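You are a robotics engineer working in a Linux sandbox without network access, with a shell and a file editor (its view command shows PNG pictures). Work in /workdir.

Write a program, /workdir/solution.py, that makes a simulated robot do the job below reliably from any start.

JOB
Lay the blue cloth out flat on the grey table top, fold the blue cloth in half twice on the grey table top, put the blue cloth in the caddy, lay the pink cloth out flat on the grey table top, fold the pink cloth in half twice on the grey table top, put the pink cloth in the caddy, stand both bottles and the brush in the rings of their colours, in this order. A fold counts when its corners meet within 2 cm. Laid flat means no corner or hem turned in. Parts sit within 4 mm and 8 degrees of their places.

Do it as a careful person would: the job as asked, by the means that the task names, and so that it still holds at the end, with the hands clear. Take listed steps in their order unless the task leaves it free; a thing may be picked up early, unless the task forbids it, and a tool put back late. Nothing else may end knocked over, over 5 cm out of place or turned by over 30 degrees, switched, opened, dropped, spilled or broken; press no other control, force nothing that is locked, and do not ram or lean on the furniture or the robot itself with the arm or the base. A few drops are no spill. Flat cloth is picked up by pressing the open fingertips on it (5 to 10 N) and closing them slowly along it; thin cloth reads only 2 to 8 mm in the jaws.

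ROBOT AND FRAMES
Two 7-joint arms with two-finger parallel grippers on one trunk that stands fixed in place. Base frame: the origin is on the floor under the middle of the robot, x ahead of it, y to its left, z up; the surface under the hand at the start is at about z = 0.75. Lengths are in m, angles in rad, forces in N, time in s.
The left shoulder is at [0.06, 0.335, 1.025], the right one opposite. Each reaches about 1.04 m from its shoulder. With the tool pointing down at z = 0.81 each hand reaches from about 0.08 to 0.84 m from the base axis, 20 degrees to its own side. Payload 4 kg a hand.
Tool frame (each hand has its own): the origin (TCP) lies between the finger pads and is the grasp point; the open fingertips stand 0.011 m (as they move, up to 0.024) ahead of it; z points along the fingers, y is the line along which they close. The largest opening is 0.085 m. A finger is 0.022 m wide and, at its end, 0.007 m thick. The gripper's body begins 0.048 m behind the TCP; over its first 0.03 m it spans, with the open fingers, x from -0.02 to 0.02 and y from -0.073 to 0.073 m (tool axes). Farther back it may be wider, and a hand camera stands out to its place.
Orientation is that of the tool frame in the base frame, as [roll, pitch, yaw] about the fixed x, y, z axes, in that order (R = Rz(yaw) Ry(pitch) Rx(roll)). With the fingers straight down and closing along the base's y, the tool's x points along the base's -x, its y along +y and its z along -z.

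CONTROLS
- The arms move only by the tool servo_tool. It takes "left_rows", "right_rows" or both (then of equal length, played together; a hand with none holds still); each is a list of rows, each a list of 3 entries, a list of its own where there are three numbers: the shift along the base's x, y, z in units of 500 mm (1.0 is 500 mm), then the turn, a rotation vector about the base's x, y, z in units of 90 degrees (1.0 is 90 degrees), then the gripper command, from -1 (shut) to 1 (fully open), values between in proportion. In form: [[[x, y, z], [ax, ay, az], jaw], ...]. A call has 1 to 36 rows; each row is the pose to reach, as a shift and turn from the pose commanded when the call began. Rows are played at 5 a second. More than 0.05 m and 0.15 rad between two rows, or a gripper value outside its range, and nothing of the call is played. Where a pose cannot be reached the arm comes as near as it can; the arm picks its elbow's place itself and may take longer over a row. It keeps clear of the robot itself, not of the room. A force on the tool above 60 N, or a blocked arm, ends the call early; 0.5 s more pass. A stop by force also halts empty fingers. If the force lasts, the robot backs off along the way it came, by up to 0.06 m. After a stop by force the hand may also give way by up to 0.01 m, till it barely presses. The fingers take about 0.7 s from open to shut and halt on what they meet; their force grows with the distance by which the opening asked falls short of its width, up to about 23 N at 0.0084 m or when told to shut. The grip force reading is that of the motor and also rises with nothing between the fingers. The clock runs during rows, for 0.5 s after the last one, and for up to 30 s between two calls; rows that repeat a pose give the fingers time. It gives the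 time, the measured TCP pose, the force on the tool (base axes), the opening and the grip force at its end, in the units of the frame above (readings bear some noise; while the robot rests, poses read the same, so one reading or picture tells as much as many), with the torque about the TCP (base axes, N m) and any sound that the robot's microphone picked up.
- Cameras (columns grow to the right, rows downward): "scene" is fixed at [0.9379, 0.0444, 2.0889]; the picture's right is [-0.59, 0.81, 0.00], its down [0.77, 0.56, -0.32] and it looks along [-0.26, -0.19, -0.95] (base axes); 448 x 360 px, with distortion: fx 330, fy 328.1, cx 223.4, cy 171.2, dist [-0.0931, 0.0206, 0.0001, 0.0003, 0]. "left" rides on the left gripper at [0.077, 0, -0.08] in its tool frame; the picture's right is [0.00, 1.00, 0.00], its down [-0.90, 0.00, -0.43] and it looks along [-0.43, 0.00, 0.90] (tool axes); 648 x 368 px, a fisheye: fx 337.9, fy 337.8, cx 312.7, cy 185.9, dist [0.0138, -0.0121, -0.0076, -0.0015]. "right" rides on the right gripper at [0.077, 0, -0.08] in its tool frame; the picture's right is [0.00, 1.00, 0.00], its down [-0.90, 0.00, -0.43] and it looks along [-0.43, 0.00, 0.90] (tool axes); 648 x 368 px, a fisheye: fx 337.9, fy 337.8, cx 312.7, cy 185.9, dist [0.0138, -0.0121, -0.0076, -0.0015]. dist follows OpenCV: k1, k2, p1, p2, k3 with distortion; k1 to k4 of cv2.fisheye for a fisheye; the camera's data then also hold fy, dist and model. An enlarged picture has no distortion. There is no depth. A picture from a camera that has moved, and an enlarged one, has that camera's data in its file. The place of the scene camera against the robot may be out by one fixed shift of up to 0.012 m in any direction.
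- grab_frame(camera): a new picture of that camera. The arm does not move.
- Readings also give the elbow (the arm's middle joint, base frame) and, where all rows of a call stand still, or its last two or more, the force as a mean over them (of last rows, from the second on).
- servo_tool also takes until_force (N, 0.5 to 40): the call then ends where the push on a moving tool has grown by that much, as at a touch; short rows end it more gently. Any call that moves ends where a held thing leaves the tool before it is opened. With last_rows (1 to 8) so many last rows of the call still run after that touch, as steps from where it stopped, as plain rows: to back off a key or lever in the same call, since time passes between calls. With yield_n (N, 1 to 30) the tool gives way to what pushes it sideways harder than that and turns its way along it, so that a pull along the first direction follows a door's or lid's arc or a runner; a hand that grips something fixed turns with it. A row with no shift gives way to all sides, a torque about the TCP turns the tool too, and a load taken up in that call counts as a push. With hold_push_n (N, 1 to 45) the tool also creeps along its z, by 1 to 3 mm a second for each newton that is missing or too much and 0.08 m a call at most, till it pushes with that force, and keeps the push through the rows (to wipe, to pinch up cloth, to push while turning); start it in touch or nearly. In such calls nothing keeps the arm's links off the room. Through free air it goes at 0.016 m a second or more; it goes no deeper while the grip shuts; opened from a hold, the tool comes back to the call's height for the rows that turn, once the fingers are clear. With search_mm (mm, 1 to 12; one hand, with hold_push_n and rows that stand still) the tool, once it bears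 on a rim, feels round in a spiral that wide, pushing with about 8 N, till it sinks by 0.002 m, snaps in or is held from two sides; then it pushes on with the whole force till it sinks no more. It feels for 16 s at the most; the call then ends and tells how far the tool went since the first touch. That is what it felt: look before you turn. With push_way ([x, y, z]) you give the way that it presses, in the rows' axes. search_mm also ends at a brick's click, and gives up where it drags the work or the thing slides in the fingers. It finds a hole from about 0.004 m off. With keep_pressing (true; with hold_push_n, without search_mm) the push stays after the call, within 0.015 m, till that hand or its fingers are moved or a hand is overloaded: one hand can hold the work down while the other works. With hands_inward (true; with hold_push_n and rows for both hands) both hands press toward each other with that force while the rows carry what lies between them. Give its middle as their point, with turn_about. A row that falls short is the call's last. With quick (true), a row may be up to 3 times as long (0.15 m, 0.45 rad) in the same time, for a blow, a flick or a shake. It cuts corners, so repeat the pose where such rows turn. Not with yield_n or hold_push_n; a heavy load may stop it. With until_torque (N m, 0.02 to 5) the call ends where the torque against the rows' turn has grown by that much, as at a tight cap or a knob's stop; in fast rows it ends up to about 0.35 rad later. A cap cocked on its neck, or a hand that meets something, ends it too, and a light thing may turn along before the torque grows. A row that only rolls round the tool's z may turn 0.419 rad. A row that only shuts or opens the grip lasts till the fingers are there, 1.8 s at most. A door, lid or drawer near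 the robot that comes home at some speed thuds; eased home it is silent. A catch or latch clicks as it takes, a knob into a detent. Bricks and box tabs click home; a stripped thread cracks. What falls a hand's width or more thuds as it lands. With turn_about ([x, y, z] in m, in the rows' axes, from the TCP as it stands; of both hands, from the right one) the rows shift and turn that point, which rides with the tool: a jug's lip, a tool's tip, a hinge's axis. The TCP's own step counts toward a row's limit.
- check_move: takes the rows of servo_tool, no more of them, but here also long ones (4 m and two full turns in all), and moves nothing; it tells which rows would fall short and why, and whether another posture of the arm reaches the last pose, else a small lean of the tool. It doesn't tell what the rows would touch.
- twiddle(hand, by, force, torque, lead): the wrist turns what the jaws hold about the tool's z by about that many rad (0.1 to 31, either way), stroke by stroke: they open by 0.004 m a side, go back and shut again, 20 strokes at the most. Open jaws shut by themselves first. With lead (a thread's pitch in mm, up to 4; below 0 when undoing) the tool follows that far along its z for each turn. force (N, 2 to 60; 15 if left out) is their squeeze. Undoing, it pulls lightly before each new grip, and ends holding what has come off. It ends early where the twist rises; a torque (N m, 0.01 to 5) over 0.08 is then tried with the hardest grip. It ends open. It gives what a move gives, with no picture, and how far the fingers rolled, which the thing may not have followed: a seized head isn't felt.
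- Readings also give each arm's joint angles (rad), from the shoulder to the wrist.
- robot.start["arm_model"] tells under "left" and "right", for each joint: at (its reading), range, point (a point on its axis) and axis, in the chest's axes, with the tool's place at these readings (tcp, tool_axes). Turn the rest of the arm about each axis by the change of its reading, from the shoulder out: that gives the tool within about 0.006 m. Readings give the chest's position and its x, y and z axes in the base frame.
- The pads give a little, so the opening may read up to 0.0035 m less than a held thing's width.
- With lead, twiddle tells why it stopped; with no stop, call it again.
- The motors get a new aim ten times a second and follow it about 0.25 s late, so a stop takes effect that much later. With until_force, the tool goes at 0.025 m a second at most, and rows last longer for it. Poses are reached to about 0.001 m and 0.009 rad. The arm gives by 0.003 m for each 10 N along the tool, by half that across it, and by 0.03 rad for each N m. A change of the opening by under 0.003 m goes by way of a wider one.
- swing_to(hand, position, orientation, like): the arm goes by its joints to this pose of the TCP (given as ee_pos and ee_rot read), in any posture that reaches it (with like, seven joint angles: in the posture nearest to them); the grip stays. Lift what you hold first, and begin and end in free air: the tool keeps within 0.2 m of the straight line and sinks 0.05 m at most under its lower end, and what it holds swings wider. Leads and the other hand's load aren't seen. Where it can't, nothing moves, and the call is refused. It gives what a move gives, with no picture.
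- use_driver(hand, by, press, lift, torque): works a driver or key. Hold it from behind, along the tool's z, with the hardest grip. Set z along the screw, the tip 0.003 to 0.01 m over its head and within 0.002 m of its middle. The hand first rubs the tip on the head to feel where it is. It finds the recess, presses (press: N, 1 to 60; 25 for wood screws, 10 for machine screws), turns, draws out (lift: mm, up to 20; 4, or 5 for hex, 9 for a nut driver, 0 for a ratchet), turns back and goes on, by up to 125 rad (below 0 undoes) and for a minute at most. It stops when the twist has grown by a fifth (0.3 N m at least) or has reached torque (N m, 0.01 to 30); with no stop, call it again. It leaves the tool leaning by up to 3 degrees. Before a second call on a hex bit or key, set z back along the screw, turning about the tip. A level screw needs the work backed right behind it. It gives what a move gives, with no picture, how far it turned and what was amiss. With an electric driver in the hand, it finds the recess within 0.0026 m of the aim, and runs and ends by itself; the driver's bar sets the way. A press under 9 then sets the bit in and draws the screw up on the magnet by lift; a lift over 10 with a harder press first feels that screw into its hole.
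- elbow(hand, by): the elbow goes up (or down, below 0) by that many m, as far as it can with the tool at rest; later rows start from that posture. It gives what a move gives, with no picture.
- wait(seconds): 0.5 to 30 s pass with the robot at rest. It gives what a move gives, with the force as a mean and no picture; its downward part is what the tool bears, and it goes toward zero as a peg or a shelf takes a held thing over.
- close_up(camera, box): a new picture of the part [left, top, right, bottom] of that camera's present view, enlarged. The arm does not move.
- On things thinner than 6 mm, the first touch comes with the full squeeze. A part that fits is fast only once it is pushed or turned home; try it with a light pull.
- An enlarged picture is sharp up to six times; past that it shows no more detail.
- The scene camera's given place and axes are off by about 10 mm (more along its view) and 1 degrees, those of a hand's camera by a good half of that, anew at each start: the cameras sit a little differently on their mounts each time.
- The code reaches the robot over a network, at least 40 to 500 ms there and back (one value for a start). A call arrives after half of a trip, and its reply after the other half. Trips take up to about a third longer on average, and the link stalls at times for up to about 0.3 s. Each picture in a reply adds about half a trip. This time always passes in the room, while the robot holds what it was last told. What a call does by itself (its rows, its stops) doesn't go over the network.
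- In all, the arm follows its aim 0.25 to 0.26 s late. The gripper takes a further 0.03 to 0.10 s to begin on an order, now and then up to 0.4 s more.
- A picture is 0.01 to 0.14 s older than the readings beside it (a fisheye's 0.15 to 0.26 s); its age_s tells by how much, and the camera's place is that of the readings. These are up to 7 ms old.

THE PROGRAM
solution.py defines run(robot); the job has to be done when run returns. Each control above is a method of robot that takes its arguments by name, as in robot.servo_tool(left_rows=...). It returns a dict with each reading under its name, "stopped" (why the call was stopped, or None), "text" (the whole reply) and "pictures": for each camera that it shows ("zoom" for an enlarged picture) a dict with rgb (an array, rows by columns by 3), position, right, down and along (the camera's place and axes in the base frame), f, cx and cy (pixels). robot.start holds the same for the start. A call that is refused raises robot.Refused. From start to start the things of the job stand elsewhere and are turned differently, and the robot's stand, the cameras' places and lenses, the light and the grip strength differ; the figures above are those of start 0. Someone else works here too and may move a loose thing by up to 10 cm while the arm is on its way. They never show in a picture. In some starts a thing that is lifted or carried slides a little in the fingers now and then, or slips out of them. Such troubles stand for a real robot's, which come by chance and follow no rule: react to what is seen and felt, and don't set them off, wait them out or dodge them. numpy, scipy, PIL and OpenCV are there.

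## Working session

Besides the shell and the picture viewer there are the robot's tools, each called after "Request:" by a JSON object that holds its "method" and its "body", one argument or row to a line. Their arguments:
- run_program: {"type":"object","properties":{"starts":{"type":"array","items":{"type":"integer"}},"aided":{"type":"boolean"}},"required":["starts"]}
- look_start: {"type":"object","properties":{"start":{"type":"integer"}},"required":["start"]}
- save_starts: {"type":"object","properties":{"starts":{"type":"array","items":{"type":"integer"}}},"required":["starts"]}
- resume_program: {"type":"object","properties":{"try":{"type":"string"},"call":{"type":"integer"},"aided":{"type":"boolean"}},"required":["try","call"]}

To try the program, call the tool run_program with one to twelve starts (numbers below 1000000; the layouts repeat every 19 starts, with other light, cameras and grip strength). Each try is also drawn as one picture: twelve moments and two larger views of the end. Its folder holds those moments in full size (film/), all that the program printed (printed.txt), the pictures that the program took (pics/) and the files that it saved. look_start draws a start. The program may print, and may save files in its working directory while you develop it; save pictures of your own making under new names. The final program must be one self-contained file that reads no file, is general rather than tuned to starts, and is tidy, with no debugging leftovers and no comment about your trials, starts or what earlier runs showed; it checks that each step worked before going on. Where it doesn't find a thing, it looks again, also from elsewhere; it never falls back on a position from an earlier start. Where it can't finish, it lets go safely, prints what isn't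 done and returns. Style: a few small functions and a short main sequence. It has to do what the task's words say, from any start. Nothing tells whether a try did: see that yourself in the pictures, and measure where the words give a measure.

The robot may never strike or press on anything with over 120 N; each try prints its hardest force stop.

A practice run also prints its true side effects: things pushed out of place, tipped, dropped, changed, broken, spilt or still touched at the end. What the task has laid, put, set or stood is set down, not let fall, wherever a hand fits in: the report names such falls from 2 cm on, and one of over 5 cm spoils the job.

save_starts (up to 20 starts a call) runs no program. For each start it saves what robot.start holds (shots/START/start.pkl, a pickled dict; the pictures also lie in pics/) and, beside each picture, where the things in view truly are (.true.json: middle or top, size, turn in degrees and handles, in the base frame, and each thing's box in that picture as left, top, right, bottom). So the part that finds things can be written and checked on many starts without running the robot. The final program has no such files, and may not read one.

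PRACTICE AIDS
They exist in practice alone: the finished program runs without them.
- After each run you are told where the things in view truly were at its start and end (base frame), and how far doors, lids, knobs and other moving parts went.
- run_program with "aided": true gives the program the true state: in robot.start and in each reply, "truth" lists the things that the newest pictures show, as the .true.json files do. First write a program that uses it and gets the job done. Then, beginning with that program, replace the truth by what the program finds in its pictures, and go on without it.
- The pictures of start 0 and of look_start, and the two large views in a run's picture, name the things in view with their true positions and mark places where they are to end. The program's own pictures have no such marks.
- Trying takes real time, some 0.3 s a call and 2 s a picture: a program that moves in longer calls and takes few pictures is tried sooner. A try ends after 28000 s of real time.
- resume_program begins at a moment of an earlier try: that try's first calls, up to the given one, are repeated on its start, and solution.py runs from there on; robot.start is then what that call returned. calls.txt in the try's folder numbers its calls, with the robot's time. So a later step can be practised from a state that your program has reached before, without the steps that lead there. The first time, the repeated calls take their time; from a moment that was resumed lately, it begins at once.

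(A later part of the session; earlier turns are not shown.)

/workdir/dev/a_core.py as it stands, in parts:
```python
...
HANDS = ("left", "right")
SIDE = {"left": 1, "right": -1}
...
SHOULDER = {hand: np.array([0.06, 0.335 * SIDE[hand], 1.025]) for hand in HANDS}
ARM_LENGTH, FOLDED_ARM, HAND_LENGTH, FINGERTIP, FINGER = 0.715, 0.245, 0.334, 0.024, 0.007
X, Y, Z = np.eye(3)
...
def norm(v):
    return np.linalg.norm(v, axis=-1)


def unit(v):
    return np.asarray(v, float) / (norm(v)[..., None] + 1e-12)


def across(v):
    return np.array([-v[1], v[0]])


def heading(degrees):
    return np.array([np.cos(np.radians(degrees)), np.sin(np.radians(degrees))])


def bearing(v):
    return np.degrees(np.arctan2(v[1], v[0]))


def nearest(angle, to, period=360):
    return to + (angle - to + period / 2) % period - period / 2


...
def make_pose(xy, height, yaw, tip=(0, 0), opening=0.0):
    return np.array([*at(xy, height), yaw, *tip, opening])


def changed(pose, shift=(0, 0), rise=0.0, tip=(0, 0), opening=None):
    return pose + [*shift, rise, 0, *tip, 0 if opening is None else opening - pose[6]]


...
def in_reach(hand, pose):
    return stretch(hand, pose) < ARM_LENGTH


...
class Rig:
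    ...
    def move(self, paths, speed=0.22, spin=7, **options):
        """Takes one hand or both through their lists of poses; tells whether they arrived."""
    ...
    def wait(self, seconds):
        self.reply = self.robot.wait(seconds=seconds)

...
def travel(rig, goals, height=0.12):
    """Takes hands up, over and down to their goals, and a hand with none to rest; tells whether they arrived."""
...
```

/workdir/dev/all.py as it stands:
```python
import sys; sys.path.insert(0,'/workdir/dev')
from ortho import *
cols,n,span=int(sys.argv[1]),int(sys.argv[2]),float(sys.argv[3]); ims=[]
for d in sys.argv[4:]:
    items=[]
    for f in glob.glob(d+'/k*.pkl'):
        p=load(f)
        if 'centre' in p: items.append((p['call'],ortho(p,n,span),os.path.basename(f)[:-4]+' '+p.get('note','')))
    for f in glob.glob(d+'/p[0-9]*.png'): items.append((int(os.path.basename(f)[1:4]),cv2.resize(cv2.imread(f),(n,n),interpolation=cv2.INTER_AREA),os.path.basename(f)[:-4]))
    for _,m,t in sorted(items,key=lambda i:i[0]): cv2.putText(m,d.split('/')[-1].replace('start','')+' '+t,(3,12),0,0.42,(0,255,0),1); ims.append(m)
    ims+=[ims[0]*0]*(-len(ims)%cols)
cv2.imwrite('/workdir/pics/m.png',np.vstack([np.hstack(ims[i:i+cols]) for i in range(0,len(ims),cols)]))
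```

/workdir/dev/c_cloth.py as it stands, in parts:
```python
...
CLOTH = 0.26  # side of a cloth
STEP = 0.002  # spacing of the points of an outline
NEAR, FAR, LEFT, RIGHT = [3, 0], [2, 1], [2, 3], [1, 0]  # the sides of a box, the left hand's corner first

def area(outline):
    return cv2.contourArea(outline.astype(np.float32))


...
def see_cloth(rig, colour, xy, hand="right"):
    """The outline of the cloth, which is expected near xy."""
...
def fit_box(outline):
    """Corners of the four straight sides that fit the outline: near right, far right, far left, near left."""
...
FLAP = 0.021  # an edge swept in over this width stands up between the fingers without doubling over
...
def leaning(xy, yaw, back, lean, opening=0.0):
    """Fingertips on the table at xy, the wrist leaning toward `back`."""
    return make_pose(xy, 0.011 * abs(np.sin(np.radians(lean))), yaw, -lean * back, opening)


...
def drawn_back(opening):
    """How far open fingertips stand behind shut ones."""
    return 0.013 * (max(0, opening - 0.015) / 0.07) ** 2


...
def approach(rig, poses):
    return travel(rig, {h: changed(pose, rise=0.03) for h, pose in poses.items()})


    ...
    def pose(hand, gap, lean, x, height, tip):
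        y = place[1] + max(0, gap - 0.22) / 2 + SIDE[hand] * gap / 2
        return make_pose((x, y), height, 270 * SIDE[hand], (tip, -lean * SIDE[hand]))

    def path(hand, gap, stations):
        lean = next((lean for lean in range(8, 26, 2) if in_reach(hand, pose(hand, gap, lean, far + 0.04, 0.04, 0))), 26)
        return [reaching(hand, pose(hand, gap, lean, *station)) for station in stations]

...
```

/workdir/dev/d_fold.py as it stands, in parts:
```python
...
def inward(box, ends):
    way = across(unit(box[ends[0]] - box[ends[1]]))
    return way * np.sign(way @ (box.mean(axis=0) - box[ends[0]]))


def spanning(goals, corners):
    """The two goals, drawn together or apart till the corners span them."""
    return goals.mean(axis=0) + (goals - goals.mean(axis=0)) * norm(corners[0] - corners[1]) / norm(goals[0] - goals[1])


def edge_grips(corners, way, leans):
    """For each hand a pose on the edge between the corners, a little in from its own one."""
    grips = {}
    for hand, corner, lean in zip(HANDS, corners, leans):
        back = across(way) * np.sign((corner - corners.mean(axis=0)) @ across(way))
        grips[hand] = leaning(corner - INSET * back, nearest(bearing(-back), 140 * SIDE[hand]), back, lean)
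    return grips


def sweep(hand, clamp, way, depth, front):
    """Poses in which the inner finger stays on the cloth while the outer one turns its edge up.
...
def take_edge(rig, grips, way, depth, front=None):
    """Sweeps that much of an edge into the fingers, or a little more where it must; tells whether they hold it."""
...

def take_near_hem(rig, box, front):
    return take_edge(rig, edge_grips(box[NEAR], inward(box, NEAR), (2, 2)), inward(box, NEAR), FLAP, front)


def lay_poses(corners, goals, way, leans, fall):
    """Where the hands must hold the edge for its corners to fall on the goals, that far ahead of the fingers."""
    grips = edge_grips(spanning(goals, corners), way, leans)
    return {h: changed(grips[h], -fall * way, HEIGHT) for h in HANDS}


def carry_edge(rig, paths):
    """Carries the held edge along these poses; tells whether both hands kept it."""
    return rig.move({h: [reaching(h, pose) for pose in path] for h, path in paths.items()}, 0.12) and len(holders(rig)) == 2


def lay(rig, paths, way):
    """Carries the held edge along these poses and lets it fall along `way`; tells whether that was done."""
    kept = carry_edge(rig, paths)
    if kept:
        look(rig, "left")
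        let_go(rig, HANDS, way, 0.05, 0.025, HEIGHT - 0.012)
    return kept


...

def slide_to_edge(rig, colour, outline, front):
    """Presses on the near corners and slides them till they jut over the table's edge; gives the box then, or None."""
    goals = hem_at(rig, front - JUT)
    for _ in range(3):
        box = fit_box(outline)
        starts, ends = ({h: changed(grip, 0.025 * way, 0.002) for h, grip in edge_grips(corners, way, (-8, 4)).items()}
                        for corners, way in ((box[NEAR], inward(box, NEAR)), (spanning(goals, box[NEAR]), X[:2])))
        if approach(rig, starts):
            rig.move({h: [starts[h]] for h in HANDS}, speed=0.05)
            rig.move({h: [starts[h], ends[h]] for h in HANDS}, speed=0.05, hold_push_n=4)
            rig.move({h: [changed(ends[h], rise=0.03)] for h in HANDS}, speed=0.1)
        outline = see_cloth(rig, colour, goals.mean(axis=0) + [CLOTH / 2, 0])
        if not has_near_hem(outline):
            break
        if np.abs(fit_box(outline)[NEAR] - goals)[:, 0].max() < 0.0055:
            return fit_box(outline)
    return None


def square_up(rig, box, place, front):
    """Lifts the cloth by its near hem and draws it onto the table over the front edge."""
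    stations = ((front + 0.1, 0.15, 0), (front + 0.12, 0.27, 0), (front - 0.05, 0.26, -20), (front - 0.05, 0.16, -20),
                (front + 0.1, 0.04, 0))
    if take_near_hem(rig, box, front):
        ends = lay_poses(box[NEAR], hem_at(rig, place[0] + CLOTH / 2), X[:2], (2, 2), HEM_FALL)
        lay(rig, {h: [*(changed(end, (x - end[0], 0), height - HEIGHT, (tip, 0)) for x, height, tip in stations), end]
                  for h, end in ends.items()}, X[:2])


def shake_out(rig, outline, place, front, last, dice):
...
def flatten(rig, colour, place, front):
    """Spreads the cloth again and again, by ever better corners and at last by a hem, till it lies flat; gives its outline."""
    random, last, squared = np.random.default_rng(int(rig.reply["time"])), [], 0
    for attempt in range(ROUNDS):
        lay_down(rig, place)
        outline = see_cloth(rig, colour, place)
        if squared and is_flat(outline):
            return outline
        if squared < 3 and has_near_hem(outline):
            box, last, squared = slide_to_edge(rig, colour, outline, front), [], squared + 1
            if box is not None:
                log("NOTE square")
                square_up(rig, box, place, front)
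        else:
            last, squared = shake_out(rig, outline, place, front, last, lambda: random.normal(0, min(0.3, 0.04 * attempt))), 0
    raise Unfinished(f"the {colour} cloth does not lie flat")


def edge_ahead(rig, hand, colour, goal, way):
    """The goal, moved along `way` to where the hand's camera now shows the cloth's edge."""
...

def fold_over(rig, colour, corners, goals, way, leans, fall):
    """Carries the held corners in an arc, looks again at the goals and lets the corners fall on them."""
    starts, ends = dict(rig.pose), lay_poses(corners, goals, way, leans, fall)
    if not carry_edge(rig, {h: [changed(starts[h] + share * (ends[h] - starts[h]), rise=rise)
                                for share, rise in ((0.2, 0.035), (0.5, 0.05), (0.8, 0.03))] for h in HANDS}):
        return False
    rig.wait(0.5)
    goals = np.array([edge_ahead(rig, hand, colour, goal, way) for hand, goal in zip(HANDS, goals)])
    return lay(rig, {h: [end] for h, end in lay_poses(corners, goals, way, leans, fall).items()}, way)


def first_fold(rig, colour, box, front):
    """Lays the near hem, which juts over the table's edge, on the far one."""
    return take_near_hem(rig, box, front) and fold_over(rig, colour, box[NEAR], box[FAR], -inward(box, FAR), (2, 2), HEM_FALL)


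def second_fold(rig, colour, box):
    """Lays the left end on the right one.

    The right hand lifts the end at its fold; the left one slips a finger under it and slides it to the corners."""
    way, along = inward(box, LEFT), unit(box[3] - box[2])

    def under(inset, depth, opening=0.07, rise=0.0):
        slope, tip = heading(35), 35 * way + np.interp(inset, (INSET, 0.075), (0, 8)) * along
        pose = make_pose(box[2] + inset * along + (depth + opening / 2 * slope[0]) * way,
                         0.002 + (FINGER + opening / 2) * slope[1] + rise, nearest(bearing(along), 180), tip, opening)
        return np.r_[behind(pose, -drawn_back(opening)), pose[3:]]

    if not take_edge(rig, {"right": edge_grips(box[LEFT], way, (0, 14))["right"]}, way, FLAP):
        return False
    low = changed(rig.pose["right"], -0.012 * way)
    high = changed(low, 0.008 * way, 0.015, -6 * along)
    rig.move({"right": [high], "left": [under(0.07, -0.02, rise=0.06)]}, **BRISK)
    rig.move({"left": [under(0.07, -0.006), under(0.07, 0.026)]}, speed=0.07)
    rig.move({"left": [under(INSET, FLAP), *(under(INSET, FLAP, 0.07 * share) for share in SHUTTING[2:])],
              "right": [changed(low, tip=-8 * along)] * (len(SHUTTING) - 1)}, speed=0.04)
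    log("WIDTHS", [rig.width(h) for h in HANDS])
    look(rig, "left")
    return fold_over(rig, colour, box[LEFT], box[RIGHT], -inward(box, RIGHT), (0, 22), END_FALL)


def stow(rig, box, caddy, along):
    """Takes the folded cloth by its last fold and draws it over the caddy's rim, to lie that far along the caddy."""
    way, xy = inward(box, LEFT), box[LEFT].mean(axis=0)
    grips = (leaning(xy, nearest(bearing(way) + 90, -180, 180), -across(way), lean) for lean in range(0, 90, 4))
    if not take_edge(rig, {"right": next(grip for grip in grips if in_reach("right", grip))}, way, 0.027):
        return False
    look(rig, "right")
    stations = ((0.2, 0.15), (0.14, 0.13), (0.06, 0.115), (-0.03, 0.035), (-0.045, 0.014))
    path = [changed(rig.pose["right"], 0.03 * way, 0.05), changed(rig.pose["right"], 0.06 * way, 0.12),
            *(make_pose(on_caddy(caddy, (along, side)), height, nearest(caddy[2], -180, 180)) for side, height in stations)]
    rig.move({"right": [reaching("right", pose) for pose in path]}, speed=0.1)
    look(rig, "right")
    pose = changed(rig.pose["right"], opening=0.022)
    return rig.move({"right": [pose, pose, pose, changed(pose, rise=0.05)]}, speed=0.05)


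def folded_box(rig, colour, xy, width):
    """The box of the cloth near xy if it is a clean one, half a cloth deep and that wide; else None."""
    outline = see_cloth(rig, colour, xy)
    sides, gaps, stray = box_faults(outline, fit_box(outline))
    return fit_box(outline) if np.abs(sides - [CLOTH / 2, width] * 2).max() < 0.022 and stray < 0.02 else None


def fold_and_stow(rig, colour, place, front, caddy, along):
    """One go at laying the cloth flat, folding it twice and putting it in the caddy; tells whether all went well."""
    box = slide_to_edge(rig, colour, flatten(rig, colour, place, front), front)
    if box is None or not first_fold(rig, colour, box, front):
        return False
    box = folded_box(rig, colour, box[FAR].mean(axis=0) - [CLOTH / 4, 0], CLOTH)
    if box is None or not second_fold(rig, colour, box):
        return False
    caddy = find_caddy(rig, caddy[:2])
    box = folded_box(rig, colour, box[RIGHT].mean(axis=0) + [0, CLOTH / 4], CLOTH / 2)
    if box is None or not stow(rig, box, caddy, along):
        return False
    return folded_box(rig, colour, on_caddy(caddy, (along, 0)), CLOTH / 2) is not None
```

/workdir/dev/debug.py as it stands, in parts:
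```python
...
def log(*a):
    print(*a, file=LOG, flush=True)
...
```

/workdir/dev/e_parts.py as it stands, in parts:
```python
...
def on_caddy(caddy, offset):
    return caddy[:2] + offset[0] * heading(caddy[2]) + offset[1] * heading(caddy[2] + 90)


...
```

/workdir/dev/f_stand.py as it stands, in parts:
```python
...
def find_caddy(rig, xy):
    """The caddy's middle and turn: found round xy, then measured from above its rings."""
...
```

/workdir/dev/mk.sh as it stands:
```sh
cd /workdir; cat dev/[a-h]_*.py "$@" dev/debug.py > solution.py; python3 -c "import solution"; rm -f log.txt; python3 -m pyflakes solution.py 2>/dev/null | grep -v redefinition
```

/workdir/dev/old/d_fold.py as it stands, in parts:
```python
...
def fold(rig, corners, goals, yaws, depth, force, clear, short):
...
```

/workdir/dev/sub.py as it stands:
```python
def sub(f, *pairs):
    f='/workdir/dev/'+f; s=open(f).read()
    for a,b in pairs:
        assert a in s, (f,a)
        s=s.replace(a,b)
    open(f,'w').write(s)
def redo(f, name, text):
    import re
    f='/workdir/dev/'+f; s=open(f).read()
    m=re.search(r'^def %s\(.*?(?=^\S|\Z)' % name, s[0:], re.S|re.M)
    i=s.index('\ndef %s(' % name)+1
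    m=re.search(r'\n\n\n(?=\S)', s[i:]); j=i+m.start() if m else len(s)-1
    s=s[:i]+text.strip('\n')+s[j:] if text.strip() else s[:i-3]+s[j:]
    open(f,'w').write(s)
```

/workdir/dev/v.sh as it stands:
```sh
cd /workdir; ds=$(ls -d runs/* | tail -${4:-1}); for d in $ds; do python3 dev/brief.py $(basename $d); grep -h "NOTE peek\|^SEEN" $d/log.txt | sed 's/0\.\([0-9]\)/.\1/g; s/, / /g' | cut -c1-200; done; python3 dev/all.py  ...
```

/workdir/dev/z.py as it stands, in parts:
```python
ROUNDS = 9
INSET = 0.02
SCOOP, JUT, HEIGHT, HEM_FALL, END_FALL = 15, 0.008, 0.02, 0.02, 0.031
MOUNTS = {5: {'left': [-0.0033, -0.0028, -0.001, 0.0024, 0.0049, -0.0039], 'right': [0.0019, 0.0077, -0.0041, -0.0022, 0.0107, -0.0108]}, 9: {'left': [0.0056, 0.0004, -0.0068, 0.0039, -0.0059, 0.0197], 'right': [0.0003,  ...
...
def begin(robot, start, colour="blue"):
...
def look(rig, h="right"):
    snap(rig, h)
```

Request:
{"method": "resume_program", "body": {
  "try": "050_start6",
  "call": 90,
  "aided": true
}}

```text
start 6: the program ran to its end; ended at 362 s after 95 calls; force stops 0; side effects: none; picture: runs/062_start6/film.png
truly, at the start (base frame, m): blue cloth middle [0.502, 0.325, 0.768], its own corners [[0.487, 0.328, 0.75], [0.522, 0.232, 0.751], [0.475, 0.324, 0.786], [0.547, 0.396, 0.751]], 26% lying open; grey table top top [0.8, 0.0, 0.75], turned 90.0 degrees; caddy top [0.622, -0.265, 0.754], turned -90.0 degrees; pink cloth middle [0.726, 0.273, 0.767], its own corners [[0.648, 0.304, 0.751], [0.676, 0.23, 0.751], [0.846, 0.251, 0.751], [0.802, 0.329, 0.754]], 27% lying open; spray bottle middle [0.45, -0.465, 0.81], turned -89.0 degrees; polish bottle middle [0.63, -0.496, 0.795], turned 54.0 degrees; dusting brush middle [0.521, -0.492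, 0.798], turned -50.0 degrees; panel caddy middle [0.622, -0.288, 0.77], turned -90.0 degrees
truly, at the end (base frame, m): blue cloth middle [0.707, -0.264, 0.76], its own corners [[0.767, -0.192, 0.755], [0.715, -0.323, 0.755], [0.766, -0.188, 0.756], [0.761, -0.192, 0.757]], 27% lying open; grey table top top [0.8, 0.0, 0.75], turned 90.0 degrees; caddy top [0.622, -0.265, 0.754], turned -90.0 degrees; pink cloth middle [0.731, 0.456, 0.766], its own corners [[0.675, 0.405, 0.754], [0.749, 0.386, 0.751], [0.807, 0.444, 0.751], [0.774, 0.505, 0.751]], 22% lying open; spray bottle middle [0.45, -0.465, 0.81], turned -89.0 degrees; polish bottle middle [0.63, -0.496, 0.795], turned 54.0 degrees; dusting brush middle [0.521, -0.492, 0.798], turned -50.0 degrees; panel caddy middle [0.622, -0.288, 0.77], turned -90.0 degrees
```

```bash
cd /workdir; sh dev/v.sh 5 300 0.32; grep "run left\|run right\|TEXT" runs/062_start6/log.txt | cut -c1-200 | head -16
```

```text
062_start6 !#4 run l m34  !#4 run r m34  Sr !#13 run l m33  !#13 run r m34  
  blue t=224 #20:100{97 z13} 1#27:100{97 z13} (square) w1.5,1.7 2#38:100{0 z9} 3#45:100{0 z9} w1.6,1.5 (ahead 2) (ahead 2) 6#59:50{F1 4,4} w1.9 w1.9,1.5 (ahead 1) (ahead 0) Sl 11#84:28 w2.4 12#95:28 (done True)
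SEEN k000 #20 t=224 blue cover 1.00 [[263 259 260 262] [3 8 5 5] 7] [[.682 .183 .763] [.432 .172 .751] [.443 -.093 .751] [.697 -.078 .751]] .97 .763
SEEN k001 #27 t=237 blue cover 1.01 [[263 260 259 264] [3 6 5 3] 6] [[.647 .166 .763] [.396 .166 .751] [.394 -.099 .75] [.652 -.097 .751]] .97 .763
NOTE peek #33 [[[.426 .172 .751] [.673 .164 .783] [.672 -.097 .781] [.424 -.093 .758]]] [.673 .148 .77]
SEEN k002 #38 t=265 blue cover 1.03 [[264 263 264 263] [2 1 1 4] 4] [[.426 .172 .751] [.689 .167 .752] [.687 -.098 .755] [.424 -.093 .759]] 1.0 .759
SEEN k003 #45 t=278 blue cover 1.02 [[264 264 262 263] [2 1 1 2] 3] [[.395 .17 .748] [.659 .166 .752] [.659 -.099 .755] [.395 -.095 .759]] 1.0 .759
NOTE peek #54 [[[.639 .165 .773] [.663 .166 .753] [.659 -.099 .755] [.64 -.093 .783]]] [.64 .146 .77]
SEEN k006 #59 t=302 blue cover .50 [[129 263 128 267] [2 3 1 4] 4] [[.667 .164 .752] [.663 .166 .752] [.659 -.099 .751] [.661 -.095 .751]] .49 .765
NOTE peek #66 [[[.672 .161 .777] [.666 .163 .752] [.65 -.098 .751] [.651 -.092 .751]]] [.641 .146 .756]
NOTE peek #72 [[[.668 -.066 .796] [.613 .024 .766] [.65 -.099 .751] [.649 -.096 .752]]] [.64 -.067 .77]
SEEN k011 #84 t=339 blue cover .28 [[148 133 137 136] [14 1 2 4] 13] [[.67 -.096 .751] [.605 .016 .763] [.65 -.099 .751] [.65 -.096 .752]] .28 .774
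NOTE peek #88 [[[.674 -.106 .751] [.606 -.003 .767] [.655 -.11 .751] [.654 -.107 .752]]] [.596 -.003 .766]
NOTE peek #90 [[[.767 -.192 .755] [.716 -.308 .766] [.766 -.189 .756] [.761 -.192 .756]]] [.706 -.307 .766]
SEEN k012 #95 t=361 blue cover .28 [[133 147 136 134] [6 6 5 3] 6] [[.767 -.192 .755] [.715 -.323 .755] [.766 -.188 .756] [.761 -.192 .757]] .27 .78
   #3 t=181 w5 run left 0.246 0.235 0.750 270 15 22 0.035 miss 3 w 0.035 F [0.8, 1.4, 0.8] q 1.5 0.7 0.5 2.5 0.4 0.2 -3.1 elb 0.07  
   #3 t=181 w5 run right 0.246 0.015 0.746 -270 15 2 0.035 miss 1 w 0.0354 F [-0.4, -0.3, 0.4] q 1.7 0.7 0.6 2.2 -0.6 0.3 -2.3 elb -0.06  
   #4 t=181 w5 run left 0.263 0.235 0.755 270 0 22 0.000 miss 34 w 0.035 F [-1.0, -0.4, 0.7] q 1.5 0.7 0.5 2.5 0.4 0.2 -3.1 elb 0.07 NOTOK 
   #4 t=181 w5 run right 0.263 0.015 0.750 -270 0 2 0.000 miss 34 w 0.0354 F [-0.8, -0.7, -0.2] q 1.7 0.7 0.6 2.2 -0.6 0.3 -2.3 elb -0.06 NOTOK 
     TEXT left hand out of reach, approached as far as the arm can: row 1 (row 1: joint 4, 7 at its end (1 is at the shoulder); short by 0.005 m and 0.017 rad) | left joints allow a turn about the too
   #7 t=190 w10 run left 0.246 0.235 0.750 90 15 22 0.035 miss 0 w 0.0354 F [0.3, -0.2, -0.1] q 1.0 0.7 -0.2 2.5 1.2 0.6 -0.8 elb 0.12  
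   #7 t=190 w10 run right 0.246 0.015 0.746 -270 15 2 0.035 miss 1 w 0.0351 F [-0.2, 0.3, 0.5] q 1.7 0.7 0.6 2.2 -0.6 0.3 -2.3 elb -0.06  
   #8 t=194 w13 run left 0.263 0.235 0.755 90 0 22 0.000 miss 1 w 0.0002 F [0.3, -0.3, 0.0] q 0.5 0.6 -0.4 2.3 0.8 0.7 -0.1 elb 0.21  
   #8 t=194 w13 run right 0.263 0.015 0.750 -270 0 2 0.000 miss 1 w 0.0001 F [0.5, -0.2, 0.2] q 1.3 0.7 0.4 2.1 -0.6 0.5 -2.0 elb -0.08  
   #12 t=206 w22 run left 0.296 0.185 0.748 270 15 7 0.035 miss 5 w 0.0348 F [-0.2, 0.0, 0.1] q 1.3 0.6 0.5 2.5 0.6 0.0 -3.0 elb 0.11  
   #12 t=206 w22 run right 0.296 -0.035 0.746 -270 15 2 0.035 miss 2 w 0.0349 F [-0.4, 0.1, -0.8] q 1.6 0.7 0.7 2.3 -1.2 0.3 -1.5 elb -0.05  
   #13 t=207 w23 run left 0.313 0.185 0.752 270 0 7 0.000 miss 33 w 0.0348 F [-0.3, 0.5, 0.8] q 1.3 0.6 0.5 2.5 0.6 0.0 -3.0 elb 0.11 NOTOK 
   #13 t=207 w23 run right 0.313 -0.035 0.750 -270 0 2 0.000 miss 34 w 0.0349 F [0.3, 0.1, -0.4] q 1.6 0.7 0.7 2.3 -1.2 0.3 -1.5 elb -0.06 NOTOK 
     TEXT left hand out of reach, approached as far as the arm can: row 1 (row 1: joint 4, 7 at its end (1 is at the shoulder); short by 0.004 m and 0.087 rad) | left joints allow a turn about the too
```

View /workdir/pics/m.png

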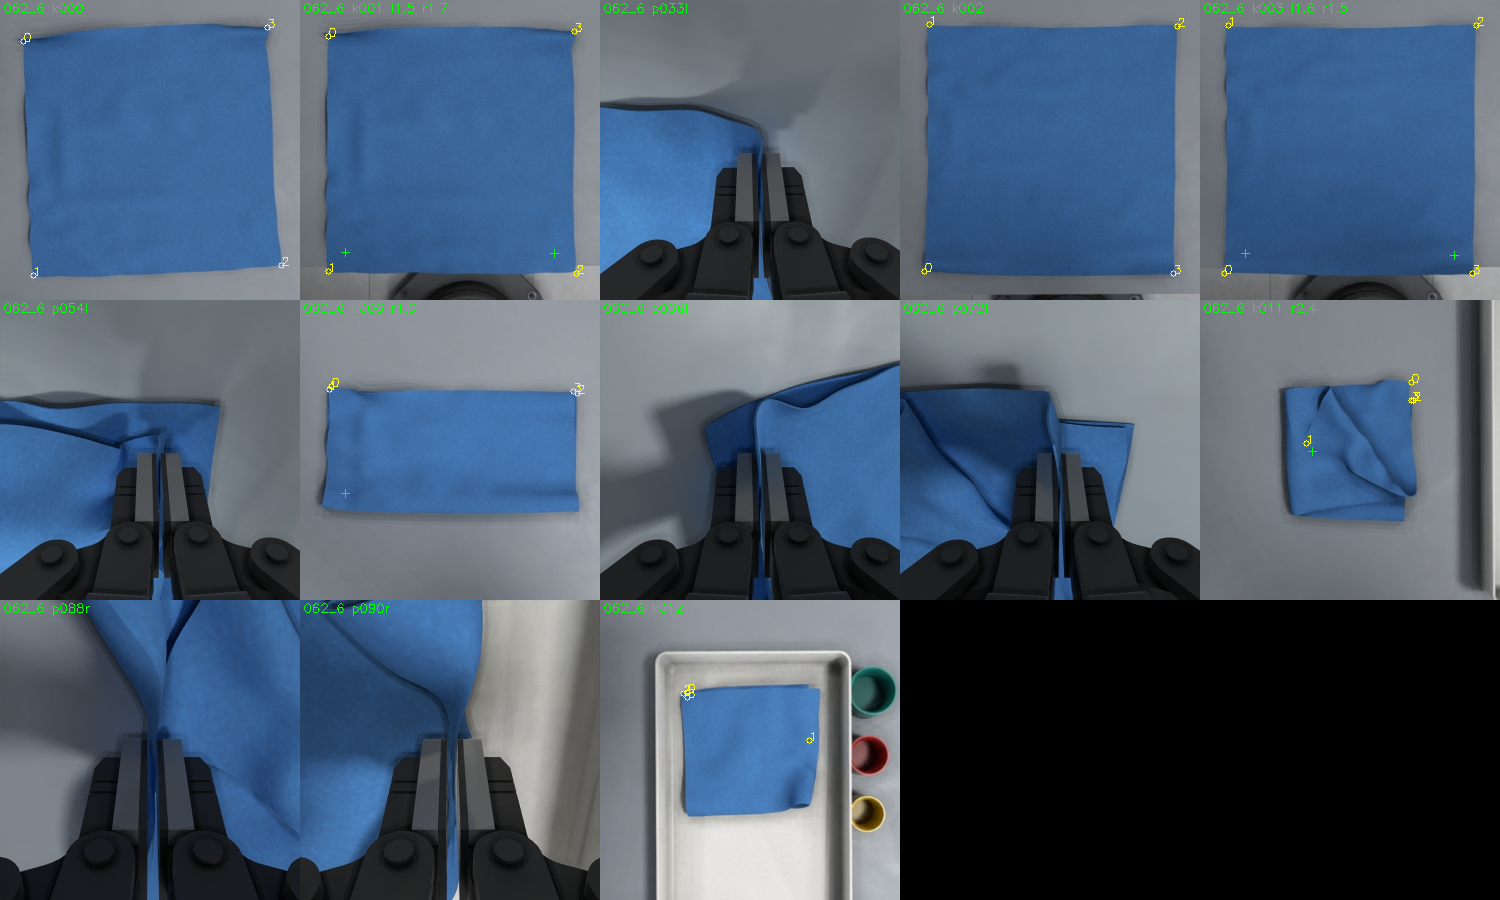

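```bash
cd /workdir; cp dev/d_fold.py dev/old/d_fold_062.py
python3 - <<'E'
import sys; sys.path.insert(0,'dev')
from sub import *
for n in ('first_fold','second_fold','fold_over','take_near_hem'): redo('d_fold.py',n,'')
redo('d_fold.py','edge_grips','''
def edge_grips(rig, corners):
    """For each hand a pose on the edge between the corners, a little in from its own one."""
    way, gap = unit(corners[0] - corners[1]), norm(corners[0] - corners[1])
    lean = np.interp(gap, (0.13, 0.2), (LEAN2, 2))
    return {h: leaning(corner - INSET * SIDE[h] * way, nearest(bearing(way), 270 * SIDE[h], 180), SIDE[h] * way, lean)
            for h, corner in zip(HANDS, corners)}
''')
redo('d_fold.py','lay_poses','''
def lay_poses(rig, corners, goals, fall):
    """Where the hands must hold the edge for its corners to fall on the goals, that far ahead of the fingers."""
    return {h: changed(grip, -fall * ahead(goals), HEIGHT) for h, grip in edge_grips(rig, spanning(goals, corners)).items()}
''')
redo('d_fold.py','inward','''
def ahead(corners):
    """The way across the edge between these corners, away from the robot."""
    return across(unit(corners[1] - corners[0]))
''')
redo('d_fold.py','hem_at','''
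def hem_at(x, y):
    return np.array([(x, y + SIDE[hand] * CLOTH / 2) for hand in HANDS])
''')
redo('d_fold.py','slide_to_edge','''
def slide(rig, box, side, goal):
    """Presses the open fingertips on the cloth, turns that side toward the robot and slides its middle to the goal."""
    turn, pivot = nearest(90 - bearing(box[side[0]] - box[side[1]]), 0), box[NEAR].mean(axis=0) + 0.065 * ahead(box[NEAR])

    def turned(pose, angle):
        xy = pivot + norm(pose[:2] - pivot) * heading(bearing(pose[:2] - pivot) + angle)
        return np.r_[xy, pose[2], pose[3] + angle, norm(pose[4:6]) * heading(bearing(pose[4:6]) + angle), pose[6]]

    starts = {h: changed(grip, 0.065 * ahead(box[NEAR]), 0.003 - drawn_back(0.075), opening=0.075)
              for h, grip in edge_grips(rig, box[NEAR]).items()}
    starts["right"][3] += 180 * (turn < -45)
    shift = goal - turned(make_pose(box[side].mean(axis=0), 0, 0), turn)[:2]
    if approach(rig, starts) and rig.move({h: [starts[h]] for h in HANDS}, speed=0.05):
        paths = {h: [turned(starts[h], angle) for angle in np.linspace(0, turn, 2 + int(abs(turn) / 5))] for h in HANDS}
        rig.move({h: [*path, changed(path[-1], shift)] for h, path in paths.items()}, speed=0.05, hold_push_n=4)
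        rig.move({h: [changed(rig.pose[h], rise=0.03)] for h in HANDS}, speed=0.1)


def bring_to_edge(rig, colour, box, side, goal):
    """Slides the cloth till that side juts over the table's edge at the goal; gives its box then, or None."""
    width, size = norm(box[side[0]] - box[side[1]]), area(box)
    for _ in range(3):
        slide(rig, box, side, goal)
        box, side = fit_box(see_cloth(rig, colour, goal + [size / width / 2, 0])), NEAR
        if abs(norm(box[3] - box[0]) - width) > 0.015 or abs(area(box) / size - 1) > 0.1:
            break
        if np.abs(box[NEAR] - goal)[:, 0].max() < 0.0055:
            return box
    return None
''')
redo('d_fold.py','square_up','''
def square_up(rig, box, place, front):
    """Lifts the cloth by its near hem and draws it onto the table over the front edge."""
    stations = ((front + 0.1, 0.15, 0), (front + 0.12, 0.27, 0), (front - 0.05, 0.26, -20), (front - 0.05, 0.16, -20),
                (front + 0.1, 0.04, 0))
    if take_edge(rig, edge_grips(rig, box[NEAR]), ahead(box[NEAR]), FLAP, front):
        ends = lay_poses(rig, box[NEAR], hem_at(place[0] + CLOTH / 2, place[1]), HEM_FALL)
        lay(rig, {h: [*(changed(end, (x - end[0], 0), height - HEIGHT, (tip, 0)) for x, height, tip in stations), end]
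                  for h, end in ends.items()}, X[:2])
''')
sub('d_fold.py',("box, last, squared = slide_to_edge(rig, colour, outline, front), [], squared + 1","box, last, squared = bring_to_edge(rig, colour, fit_box(outline), NEAR, np.array([front - JUT, place[1]])), [], squared + 1"),
("def stow(",'''def fold(rig, colour, box, front):
    """Lays the near side, which juts over the table's edge, on the far one; tells whether the hands kept it."""
    way = ahead(box[FAR])
    if not take_edge(rig, edge_grips(rig, box[NEAR]), ahead(box[NEAR]), FLAP, front):
        return False
    look(rig, "right")
    starts, ends = dict(rig.pose), lay_poses(rig, box[NEAR], box[FAR], HEM_FALL)
    if not carry_edge(rig, {h: [changed(starts[h] + share * (ends[h] - starts[h]), rise=rise)
                                for share, rise in ((0.2, 0.035), (0.5, 0.05), (0.8, 0.03))] for h in HANDS}):
        return False
    rig.wait(0.5)
    goals = np.array([edge_ahead(rig, hand, colour, goal, way) for hand, goal in zip(HANDS, box[FAR])])
    return lay(rig, {h: [end] for h, end in lay_poses(rig, box[NEAR], goals, HEM_FALL).items()}, way)


def stow('''),
('''    way, xy = inward(box, LEFT), box[LEFT].mean(axis=0)
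    grips = (leaning(xy, nearest(bearing(way) + 90, -180, 180), -across(way), lean) for lean in range(0, 90, 4))
    if not take_edge(rig, {"right": next(grip for grip in grips if in_reach("right", grip))}, way, 0.027):''',
'''    way = ahead(box[NEAR])
    if not take_edge(rig, {"right": make_pose(box[NEAR].mean(axis=0), 0, bearing(way) - 270)}, way, 0.027):'''),
('look(rig, "left")','look(rig, "right")'))
redo('d_fold.py','fold_and_stow','''
def fold_and_stow(rig, colour, place, front, caddy, along):
    """One go at laying the cloth flat, folding it twice and putting it in the caddy; tells whether all went well."""
    box = fit_box(flatten(rig, colour, place, front))
    for side, y, width in ((NEAR, place[1], CLOTH), (RIGHT, max(0, place[1] - 0.1), CLOTH / 2)):
        box = bring_to_edge(rig, colour, box, side, np.array([front - JUT, y]))
        if box is None or not fold(rig, colour, box, front):
            return False
        box = folded_box(rig, colour, box[FAR].mean(axis=0) - [CLOTH / 4, 0], width)
        if box is None:
            return False
    caddy = find_caddy(rig, caddy[:2])
    return stow(rig, box, caddy, along) and folded_box(rig, colour, on_caddy(caddy, (along, 0)), CLOTH / 2) is not None
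''')
sub('c_cloth.py',("NEAR, FAR, LEFT, RIGHT = [3, 0], [2, 1], [2, 3], [1, 0]","NEAR, FAR, RIGHT = [3, 0], [2, 1], [0, 1]"))
sub('a_core.py',("0.715, 0.245,","0.715, 0.255,"))
sub('z.py',("INSET = 0.02","INSET, LEAN2 = 0.02, 10"),("0.02, 0.02, 0.031","0.02, 0.023, 0.031"))
E
cat > dev/x.py <<'E'
def run(robot):
    rig, caddy, place, colour = begin(robot, 6)
    log("NOTE done", fold_and_stow(rig, "blue", place, 0.4, caddy, 0.082))
    for f, y, w in ((0.25, 0.025, 0.5), (0.3, 0.0, 0.5), (0.3, -0.03, 1), (0.3, 0.025, 1), (0.3, 0.075, 1), (0.25, 0.125, 1)):
        rig.between = y
        c = hem_at(f - JUT, y); c = c.mean(axis=0) + w * (c - c.mean(axis=0))
        grips = edge_grips(rig, c)
        paths = {h: sweep(h, changed(g, (FLAP, 0)), X[:2], FLAP, f) for h, g in grips.items()}
        travel(rig, {}); approach(rig, {h: p[0] for h, p in paths.items()}); rig.move({h: p[:1] for h, p in paths.items()}, speed=0.1); rig.move(paths, speed=0.1)
E
sh dev/mk.sh dev/z.py dev/x.py
```

```text
(no output)
```

Request:
{"method": "resume_program", "body": {
  "try": "050_start6",
  "call": 90,
  "aided": true
}}

```text
start 6: the program ran to its end; ended at 422 s after 111 calls; force stops 0; side effects: none; picture: runs/063_start6/film.png
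truly, at the start (base frame, m): blue cloth middle [0.502, 0.325, 0.768], its own corners [[0.487, 0.328, 0.75], [0.522, 0.232, 0.751], [0.475, 0.324, 0.786], [0.547, 0.396, 0.751]], 26% lying open; grey table top top [0.8, 0.0, 0.75], turned 90.0 degrees; caddy top [0.622, -0.265, 0.754], turned -90.0 degrees; pink cloth middle [0.726, 0.273, 0.767], its own corners [[0.648, 0.304, 0.751], [0.676, 0.23, 0.751], [0.846, 0.251, 0.751], [0.802, 0.329, 0.754]], 27% lying open; spray bottle middle [0.45, -0.465, 0.81], turned -89.0 degrees; polish bottle middle [0.63, -0.496, 0.795], turned 54.0 degrees; dusting brush middle [0.521, -0.492, 0.798], turned -50.0 degrees; panel caddy middle [0.622, -0.288, 0.77], turned -90.0 degrees
truly, at the end (base frame, m): blue cloth middle [0.71, -0.258, 0.758], its own corners [[0.768, -0.189, 0.755], [0.774, -0.196, 0.755], [0.784, -0.218, 0.758], [0.764, -0.187, 0.76]], 27% lying open; grey table top top [0.8, 0.0, 0.75], turned 90.0 degrees; caddy top [0.622, -0.265, 0.754], turned -90.0 degrees; pink cloth middle [0.731, 0.456, 0.766], its own corners [[0.675, 0.405, 0.754], [0.749, 0.386, 0.751], [0.807, 0.444, 0.751], [0.774, 0.505, 0.751]], 22% lying open; spray bottle middle [0.45, -0.465, 0.81], turned -89.0 degrees; polish bottle middle [0.63, -0.496, 0.795], turned 54.0 degrees; dusting brush middle [0.521, -0.492, 0.798], turned -50.0 degrees
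```

```bash
cd /workdir; sh dev/v.sh 5 300 0.32; grep "run left\|run right\|TEXT" runs/063_start6/log.txt | sed 's/ w [0-9.]* F \[[^]]*\]//' | cut -c1-170 | head -40
```

```text
063_start6 
  blue t=174 #3:100{97 z13} 1#10:100{97 z13} (square) w1.6,1.7 2#21:100{0 z9} 3#28:100{0 z10} w1.7,1.3 (ahead 2) (ahead 2) 6#43:51{F1 4,8} 7#50:51{F1 4,7} w1.8,2.2 (ahead 2) (ahead -0) 10#65:26{F2 13/11} w2.4 13#83:28{F2 37/37} (done True) Sr Sr Sr Sr
SEEN k000 #3 t=174 blue cover 1.00 [[263 259 261 263] [3 8 5 5] 7] [[.682 .183 .763] [.432 .172 .751] [.443 -.093 .751] [.697 -.078 .751]] .97 .763
SEEN k001 #10 t=188 blue cover 1.00 [[264 260 258 264] [4 6 5 4] 5] [[.646 .168 .763] [.395 .166 .751] [.394 -.099 .75] [.651 -.095 .751]] .97 .763
NOTE peek #16 [[[.423 .174 .751] [.67 .167 .782] [.669 -.097 .78] [.422 -.091 .759]]] [.669 -.076 .771]
SEEN k002 #21 t=217 blue cover 1.02 [[263 263 264 263] [2 1 0 4] 4] [[.423 .174 .751] [.686 .168 .753] [.683 -.096 .755] [.422 -.091 .759]] 1.0 .759
SEEN k003 #28 t=231 blue cover 1.02 [[263 264 262 263] [2 0 0 2] 2] [[.395 .169 .749] [.658 .165 .753] [.657 -.099 .755] [.396 -.095 .76]] 1.0 .76
NOTE peek #32 [[[.429 .167 .774] [.658 .165 .753] [.657 -.1 .755] [.427 -.087 .781]]] [.427 -.077 .768]
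NOTE peek #38 [[[.635 .166 .777] [.664 .164 .753] [.657 -.1 .755] [.636 -.088 .784]]] [.636 -.077 .77]
SEEN k006 #43 t=254 blue cover .51 [[131 264 131 266] [2 1 1 4] 3] [[.661 .161 .753] [.664 .164 .752] [.657 -.1 .753] [.654 -.093 .753]] .51 .763
SEEN k007 #50 t=270 blue cover .51 [[264 132 268 130] [2 1 3 2] 2] [[.653 -.065 .752] [.656 -.067 .752] [.391 -.064 .751] [.398 -.062 .752]] .51 .763
NOTE peek #54 [[[.653 -.064 .752] [.656 -.066 .752] [.427 -.064 .774] [.427 -.057 .779]]] [.427 -.042 .768]
NOTE peek #60 [[[.66 -.064 .753] [.662 -.066 .752] [.632 -.063 .777] [.633 -.056 .782]]] [.633 -.041 .771]
SEEN k010 #65 t=294 blue cover .26 [[133 130 137 138] [1 6 2 2] 4] [[.66 -.064 .752] [.662 -.066 .752] [.655 -.065 .763] [.665 -.061 .758]] .27 .773
NOTE peek #75 [[[.672 -.067 .752] [.673 -.069 .751] [.667 -.068 .758] [.677 -.063 .756]]] [.572 .003 .766]
NOTE peek #78 [[[.768 -.189 .755] [.775 -.196 .755] [.784 -.218 .757] [.765 -.187 .76]]] [.705 -.309 .764]
SEEN k013 #83 t=329 blue cover .28 [[128 149 146 131] [1 3 19 4] 12] [[.768 -.189 .755] [.774 -.196 .755] [.784 -.218 .758] [.764 -.187 .76]] .27 .776
   #86 t=338 w293 run left 0.246 0.070 0.748 270 15 -5 0.035 miss 1 q 1.5 0.6 0.4 2.5 0.2 -0.1 -2.9 elb 0.10  
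   #86 t=338 w293 run right 0.246 -0.020 0.747 -270 15 10 0.035 miss 1 q 1.4 0.6 0.3 2.4 -0.2 -0.1 -2.5 elb -0.10  
   #87 t=342 w296 run left 0.263 0.070 0.753 270 0 -5 0.000 miss 1 q 0.7 0.6 -0.1 2.3 0.0 0.2 -2.5 elb 0.18  
   #87 t=342 w296 run right 0.263 -0.020 0.752 -270 0 10 0.000 miss 1 q 0.8 0.6 -0.2 2.3 -0.1 0.2 -2.3 elb -0.17  
   #91 t=356 w305 run left 0.296 0.045 0.747 270 15 -10 0.035 miss 1 q 1.2 0.6 0.2 2.4 0.1 -0.2 -2.7 elb 0.12  
   #91 t=356 w305 run right 0.296 -0.045 0.747 -270 15 10 0.035 miss 1 q 0.8 0.6 -0.2 2.4 -1.0 -0.3 -1.5 elb -0.16  
   #92 t=360 w307 run left 0.313 0.045 0.752 270 0 -10 0.000 miss 1 q 0.5 0.6 -0.3 2.2 0.2 0.2 -2.5 elb 0.22  
   #92 t=360 w307 run right 0.313 -0.045 0.752 -270 0 10 0.000 miss 1 q 1.0 0.6 0.3 2.2 -0.9 0.4 -1.4 elb -0.14  
   #96 t=372 w315 run left 0.296 0.080 0.746 270 15 -2 0.035 miss 1 q 1.3 0.6 0.4 2.4 0.5 0.0 -3.1 elb 0.11  
   #96 t=372 w315 run right 0.296 -0.140 0.747 -270 15 -2 0.035 miss 2 q 1.2 0.6 0.4 2.5 -0.5 -0.0 -2.0 elb -0.12  
   #97 t=376 w318 run left 0.313 0.080 0.750 270 0 -2 0.000 miss 1 q 0.6 0.6 -0.2 2.2 0.2 0.4 -2.5 elb 0.19  
   #97 t=376 w318 run right 0.313 -0.140 0.751 -270 0 -2 0.000 miss 1 q 0.9 0.6 0.3 2.3 -0.4 0.4 -1.8 elb -0.15  
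   #101 t=388 w325 run left 0.296 0.135 0.746 270 15 1 0.035 miss 1 q 1.3 0.6 0.5 2.5 0.6 -0.1 -3.1 elb 0.11  
   #101 t=388 w325 run right 0.296 -0.085 0.746 -270 15 2 0.035 miss 1 q 1.2 0.6 0.3 2.4 -1.1 -0.0 -1.4 elb -0.11  
   #102 t=392 w328 run left 0.313 0.135 0.751 270 0 1 0.000 miss 1 q 0.6 0.6 -0.2 2.2 0.3 0.4 -2.5 elb 0.22  
   #102 t=392 w328 run right 0.313 -0.085 0.750 -270 0 2 0.000 miss 1 q 1.2 0.7 0.7 2.2 -0.9 0.6 -1.4 elb -0.08  
   #105 t=400 w333 run left 0.296 0.185 0.748 270 15 10 0.035 miss 2 q 1.3 0.6 0.5 2.5 0.6 0.1 -3.1 elb 0.10  
   #105 t=400 w333 run right 0.296 -0.035 0.746 -270 15 2 0.035 miss 1 q 1.4 0.6 0.5 2.3 -0.6 0.1 -2.1 elb -0.08  
   #106 t=404 w335 run left 0.313 0.185 0.753 270 0 10 0.000 miss 1 q 0.7 0.6 0.1 2.3 0.2 0.4 -2.5 elb 0.19  
   #106 t=404 w335 run right 0.313 -0.035 0.750 -270 0 2 0.000 miss 1 q 1.1 0.6 0.4 2.1 -0.6 0.5 -1.9 elb -0.10  
   #110 t=418 w343 run left 0.246 0.235 0.751 270 15 24 0.035 miss 1 q 1.5 0.7 0.5 2.5 0.3 0.3 -3.0 elb 0.05  
   #110 t=418 w343 run right 0.246 0.015 0.746 -270 15 2 0.035 miss 1 q 1.7 0.7 0.6 2.2 -0.6 0.3 -2.2 elb -0.06  
   #111 t=422 w345 run left 0.263 0.235 0.755 270 0 24 0.000 miss 1 q 1.1 0.6 0.3 2.3 0.2 0.5 -2.6 elb 0.11  
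   #111 t=422 w345 run right 0.263 0.015 0.750 -270 0 2 0.000 miss 1 q 1.3 0.7 0.4 2.1 -0.6 0.5 -2.0 elb -0.08  
```

View /workdir/pics/m.png

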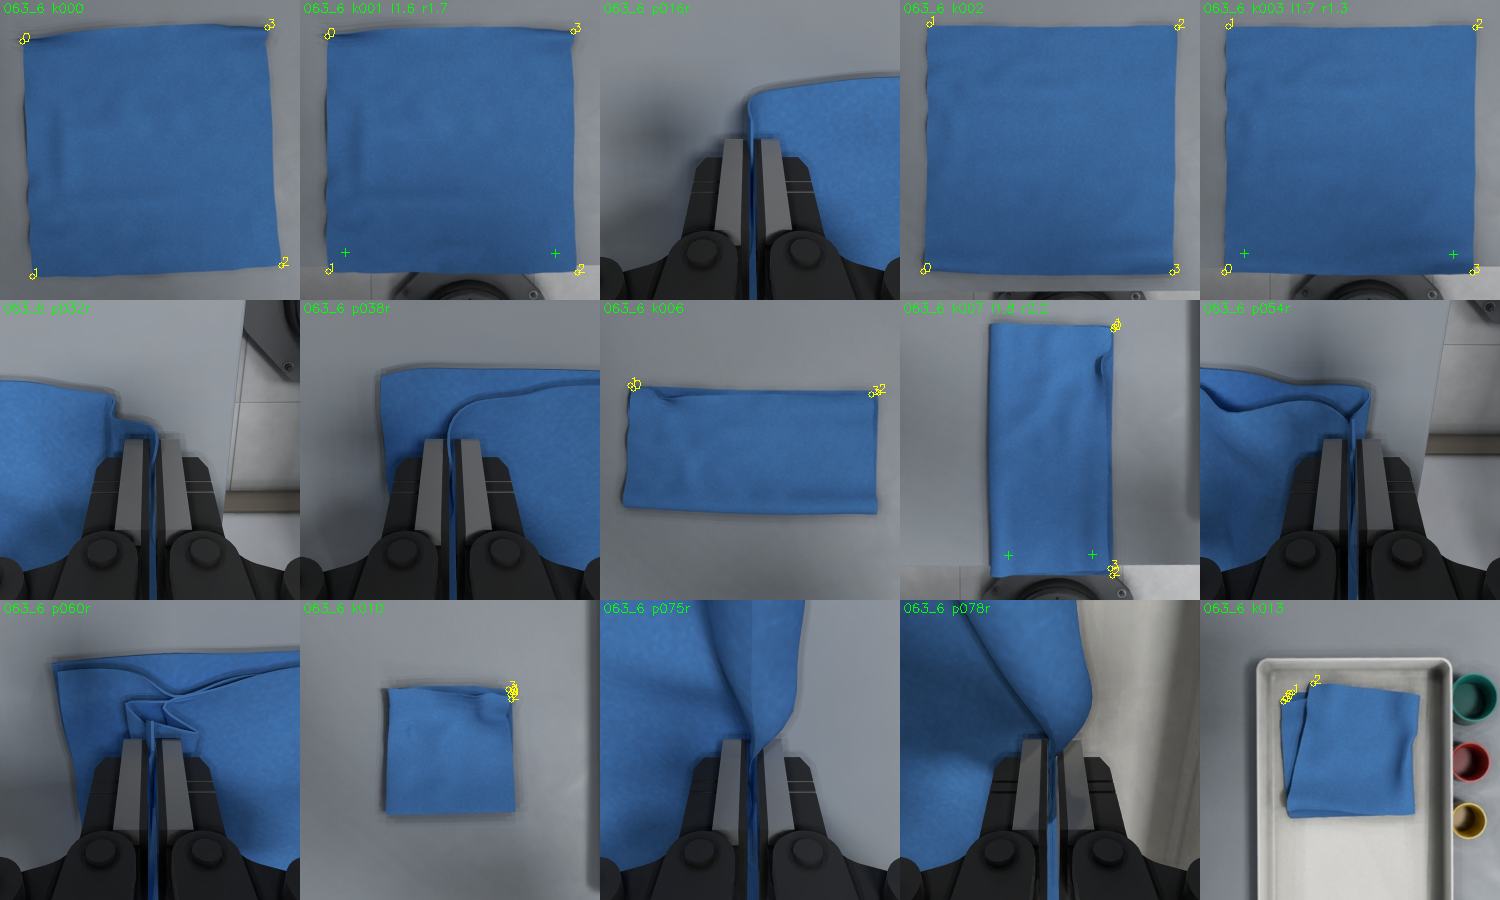

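```bash
cd /workdir; python3 - <<'E'
import sys; sys.path.insert(0,'dev')
from sub import *
sub('d_fold.py',("def stow(rig, box, caddy, along):","def stow(rig, box, front, caddy, along):"),("bearing(way) - 270)}, way, 0.027):","bearing(way) - 270)}, way, DEEP, front):"),
("""    return stow(rig, box, caddy, along) and folded_box(rig, colour, on_caddy(caddy, (along, 0)), CLOTH / 2) is not None""",
"""    box = bring_to_edge(rig, colour, box, NEAR, np.array([front - JUT2, y + 0.03]))
    if box is None or not stow(rig, box, front, caddy, along):
        return False
    return folded_box(rig, colour, on_caddy(caddy, (along, 0)), CLOTH / 2) is not None"""))
E
cat > dev/x.py <<'E'
DEEP, JUT2 = 0.024, 0.012
def run(robot):
    rig, caddy, place, colour = begin(robot, 6)
    box = np.array([[0.53,-0.066],[0.665,-0.066],[0.665,0.068],[0.53,0.068]])
    box = bring_to_edge(rig, colour, box, NEAR, np.array([0.4 - JUT2, 0.03]))
    stow(rig, box, 0.4, caddy, 0.082)
    folded_box(rig, colour, on_caddy(caddy, (0.082, 0)), CLOTH / 2)
E
sh dev/mk.sh dev/z.py dev/x.py; sed -n 150,158p runs/063_start6/calls.txt | cut -c1-100
```

```text
150 286.4 s servo_tool
151 286.5 s close_up
152 289.0 s servo_tool
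153 292.9 s servo_tool
154 294.0 s wait
155 294.2 s close_up
156 296.2 s servo_tool
157 297.4 s wait
158 297.5 s close_up
```

Request:
{"method": "resume_program", "body": {
  "try": "063_start6",
  "call": 155,
  "aided": true
}}

```text
start 6: the program ran to its end; ended at 336 s after 19 calls; force stops 0; side effects: none; picture: runs/064_start6/film.png
truly, at the start (base frame, m): blue cloth middle [0.502, 0.325, 0.768], its own corners [[0.487, 0.328, 0.75], [0.522, 0.232, 0.751], [0.475, 0.324, 0.786], [0.547, 0.396, 0.751]], 26% lying open; grey table top top [0.8, 0.0, 0.75], turned 90.0 degrees; caddy top [0.622, -0.265, 0.754], turned -90.0 degrees; pink cloth middle [0.726, 0.273, 0.767], its own corners [[0.648, 0.304, 0.751], [0.676, 0.23, 0.751], [0.846, 0.251, 0.751], [0.802, 0.329, 0.754]], 27% lying open; spray bottle middle [0.45, -0.465, 0.81], turned -89.0 degrees; polish bottle middle [0.63, -0.496, 0.795], turned 54.0 degrees; dusting brush middle [0.521, -0.492, 0.798], turned -50.0 degrees; panel caddy middle [0.622, -0.288, 0.77], turned -90.0 degrees
truly, at the end (base frame, m): blue cloth middle [0.706, -0.252, 0.757], its own corners [[0.768, -0.19, 0.756], [0.768, -0.189, 0.755], [0.768, -0.19, 0.757], [0.763, -0.187, 0.758]], 26% lying open; grey table top top [0.8, 0.0, 0.75], turned 90.0 degrees; caddy top [0.622, -0.264, 0.754], turned -90.0 degrees; pink cloth middle [0.731, 0.456, 0.766], its own corners [[0.675, 0.405, 0.754], [0.749, 0.386, 0.751], [0.807, 0.444, 0.751], [0.774, 0.505, 0.751]], 22% lying open; spray bottle middle [0.45, -0.465, 0.81], turned -89.0 degrees; polish bottle middle [0.63, -0.496, 0.795], turned 54.0 degrees; dusting brush middle [0.521, -0.492, 0.798], turned -50.0 degrees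; panel caddy middle [0.622, -0.288, 0.77], turned -90.0 degrees
```

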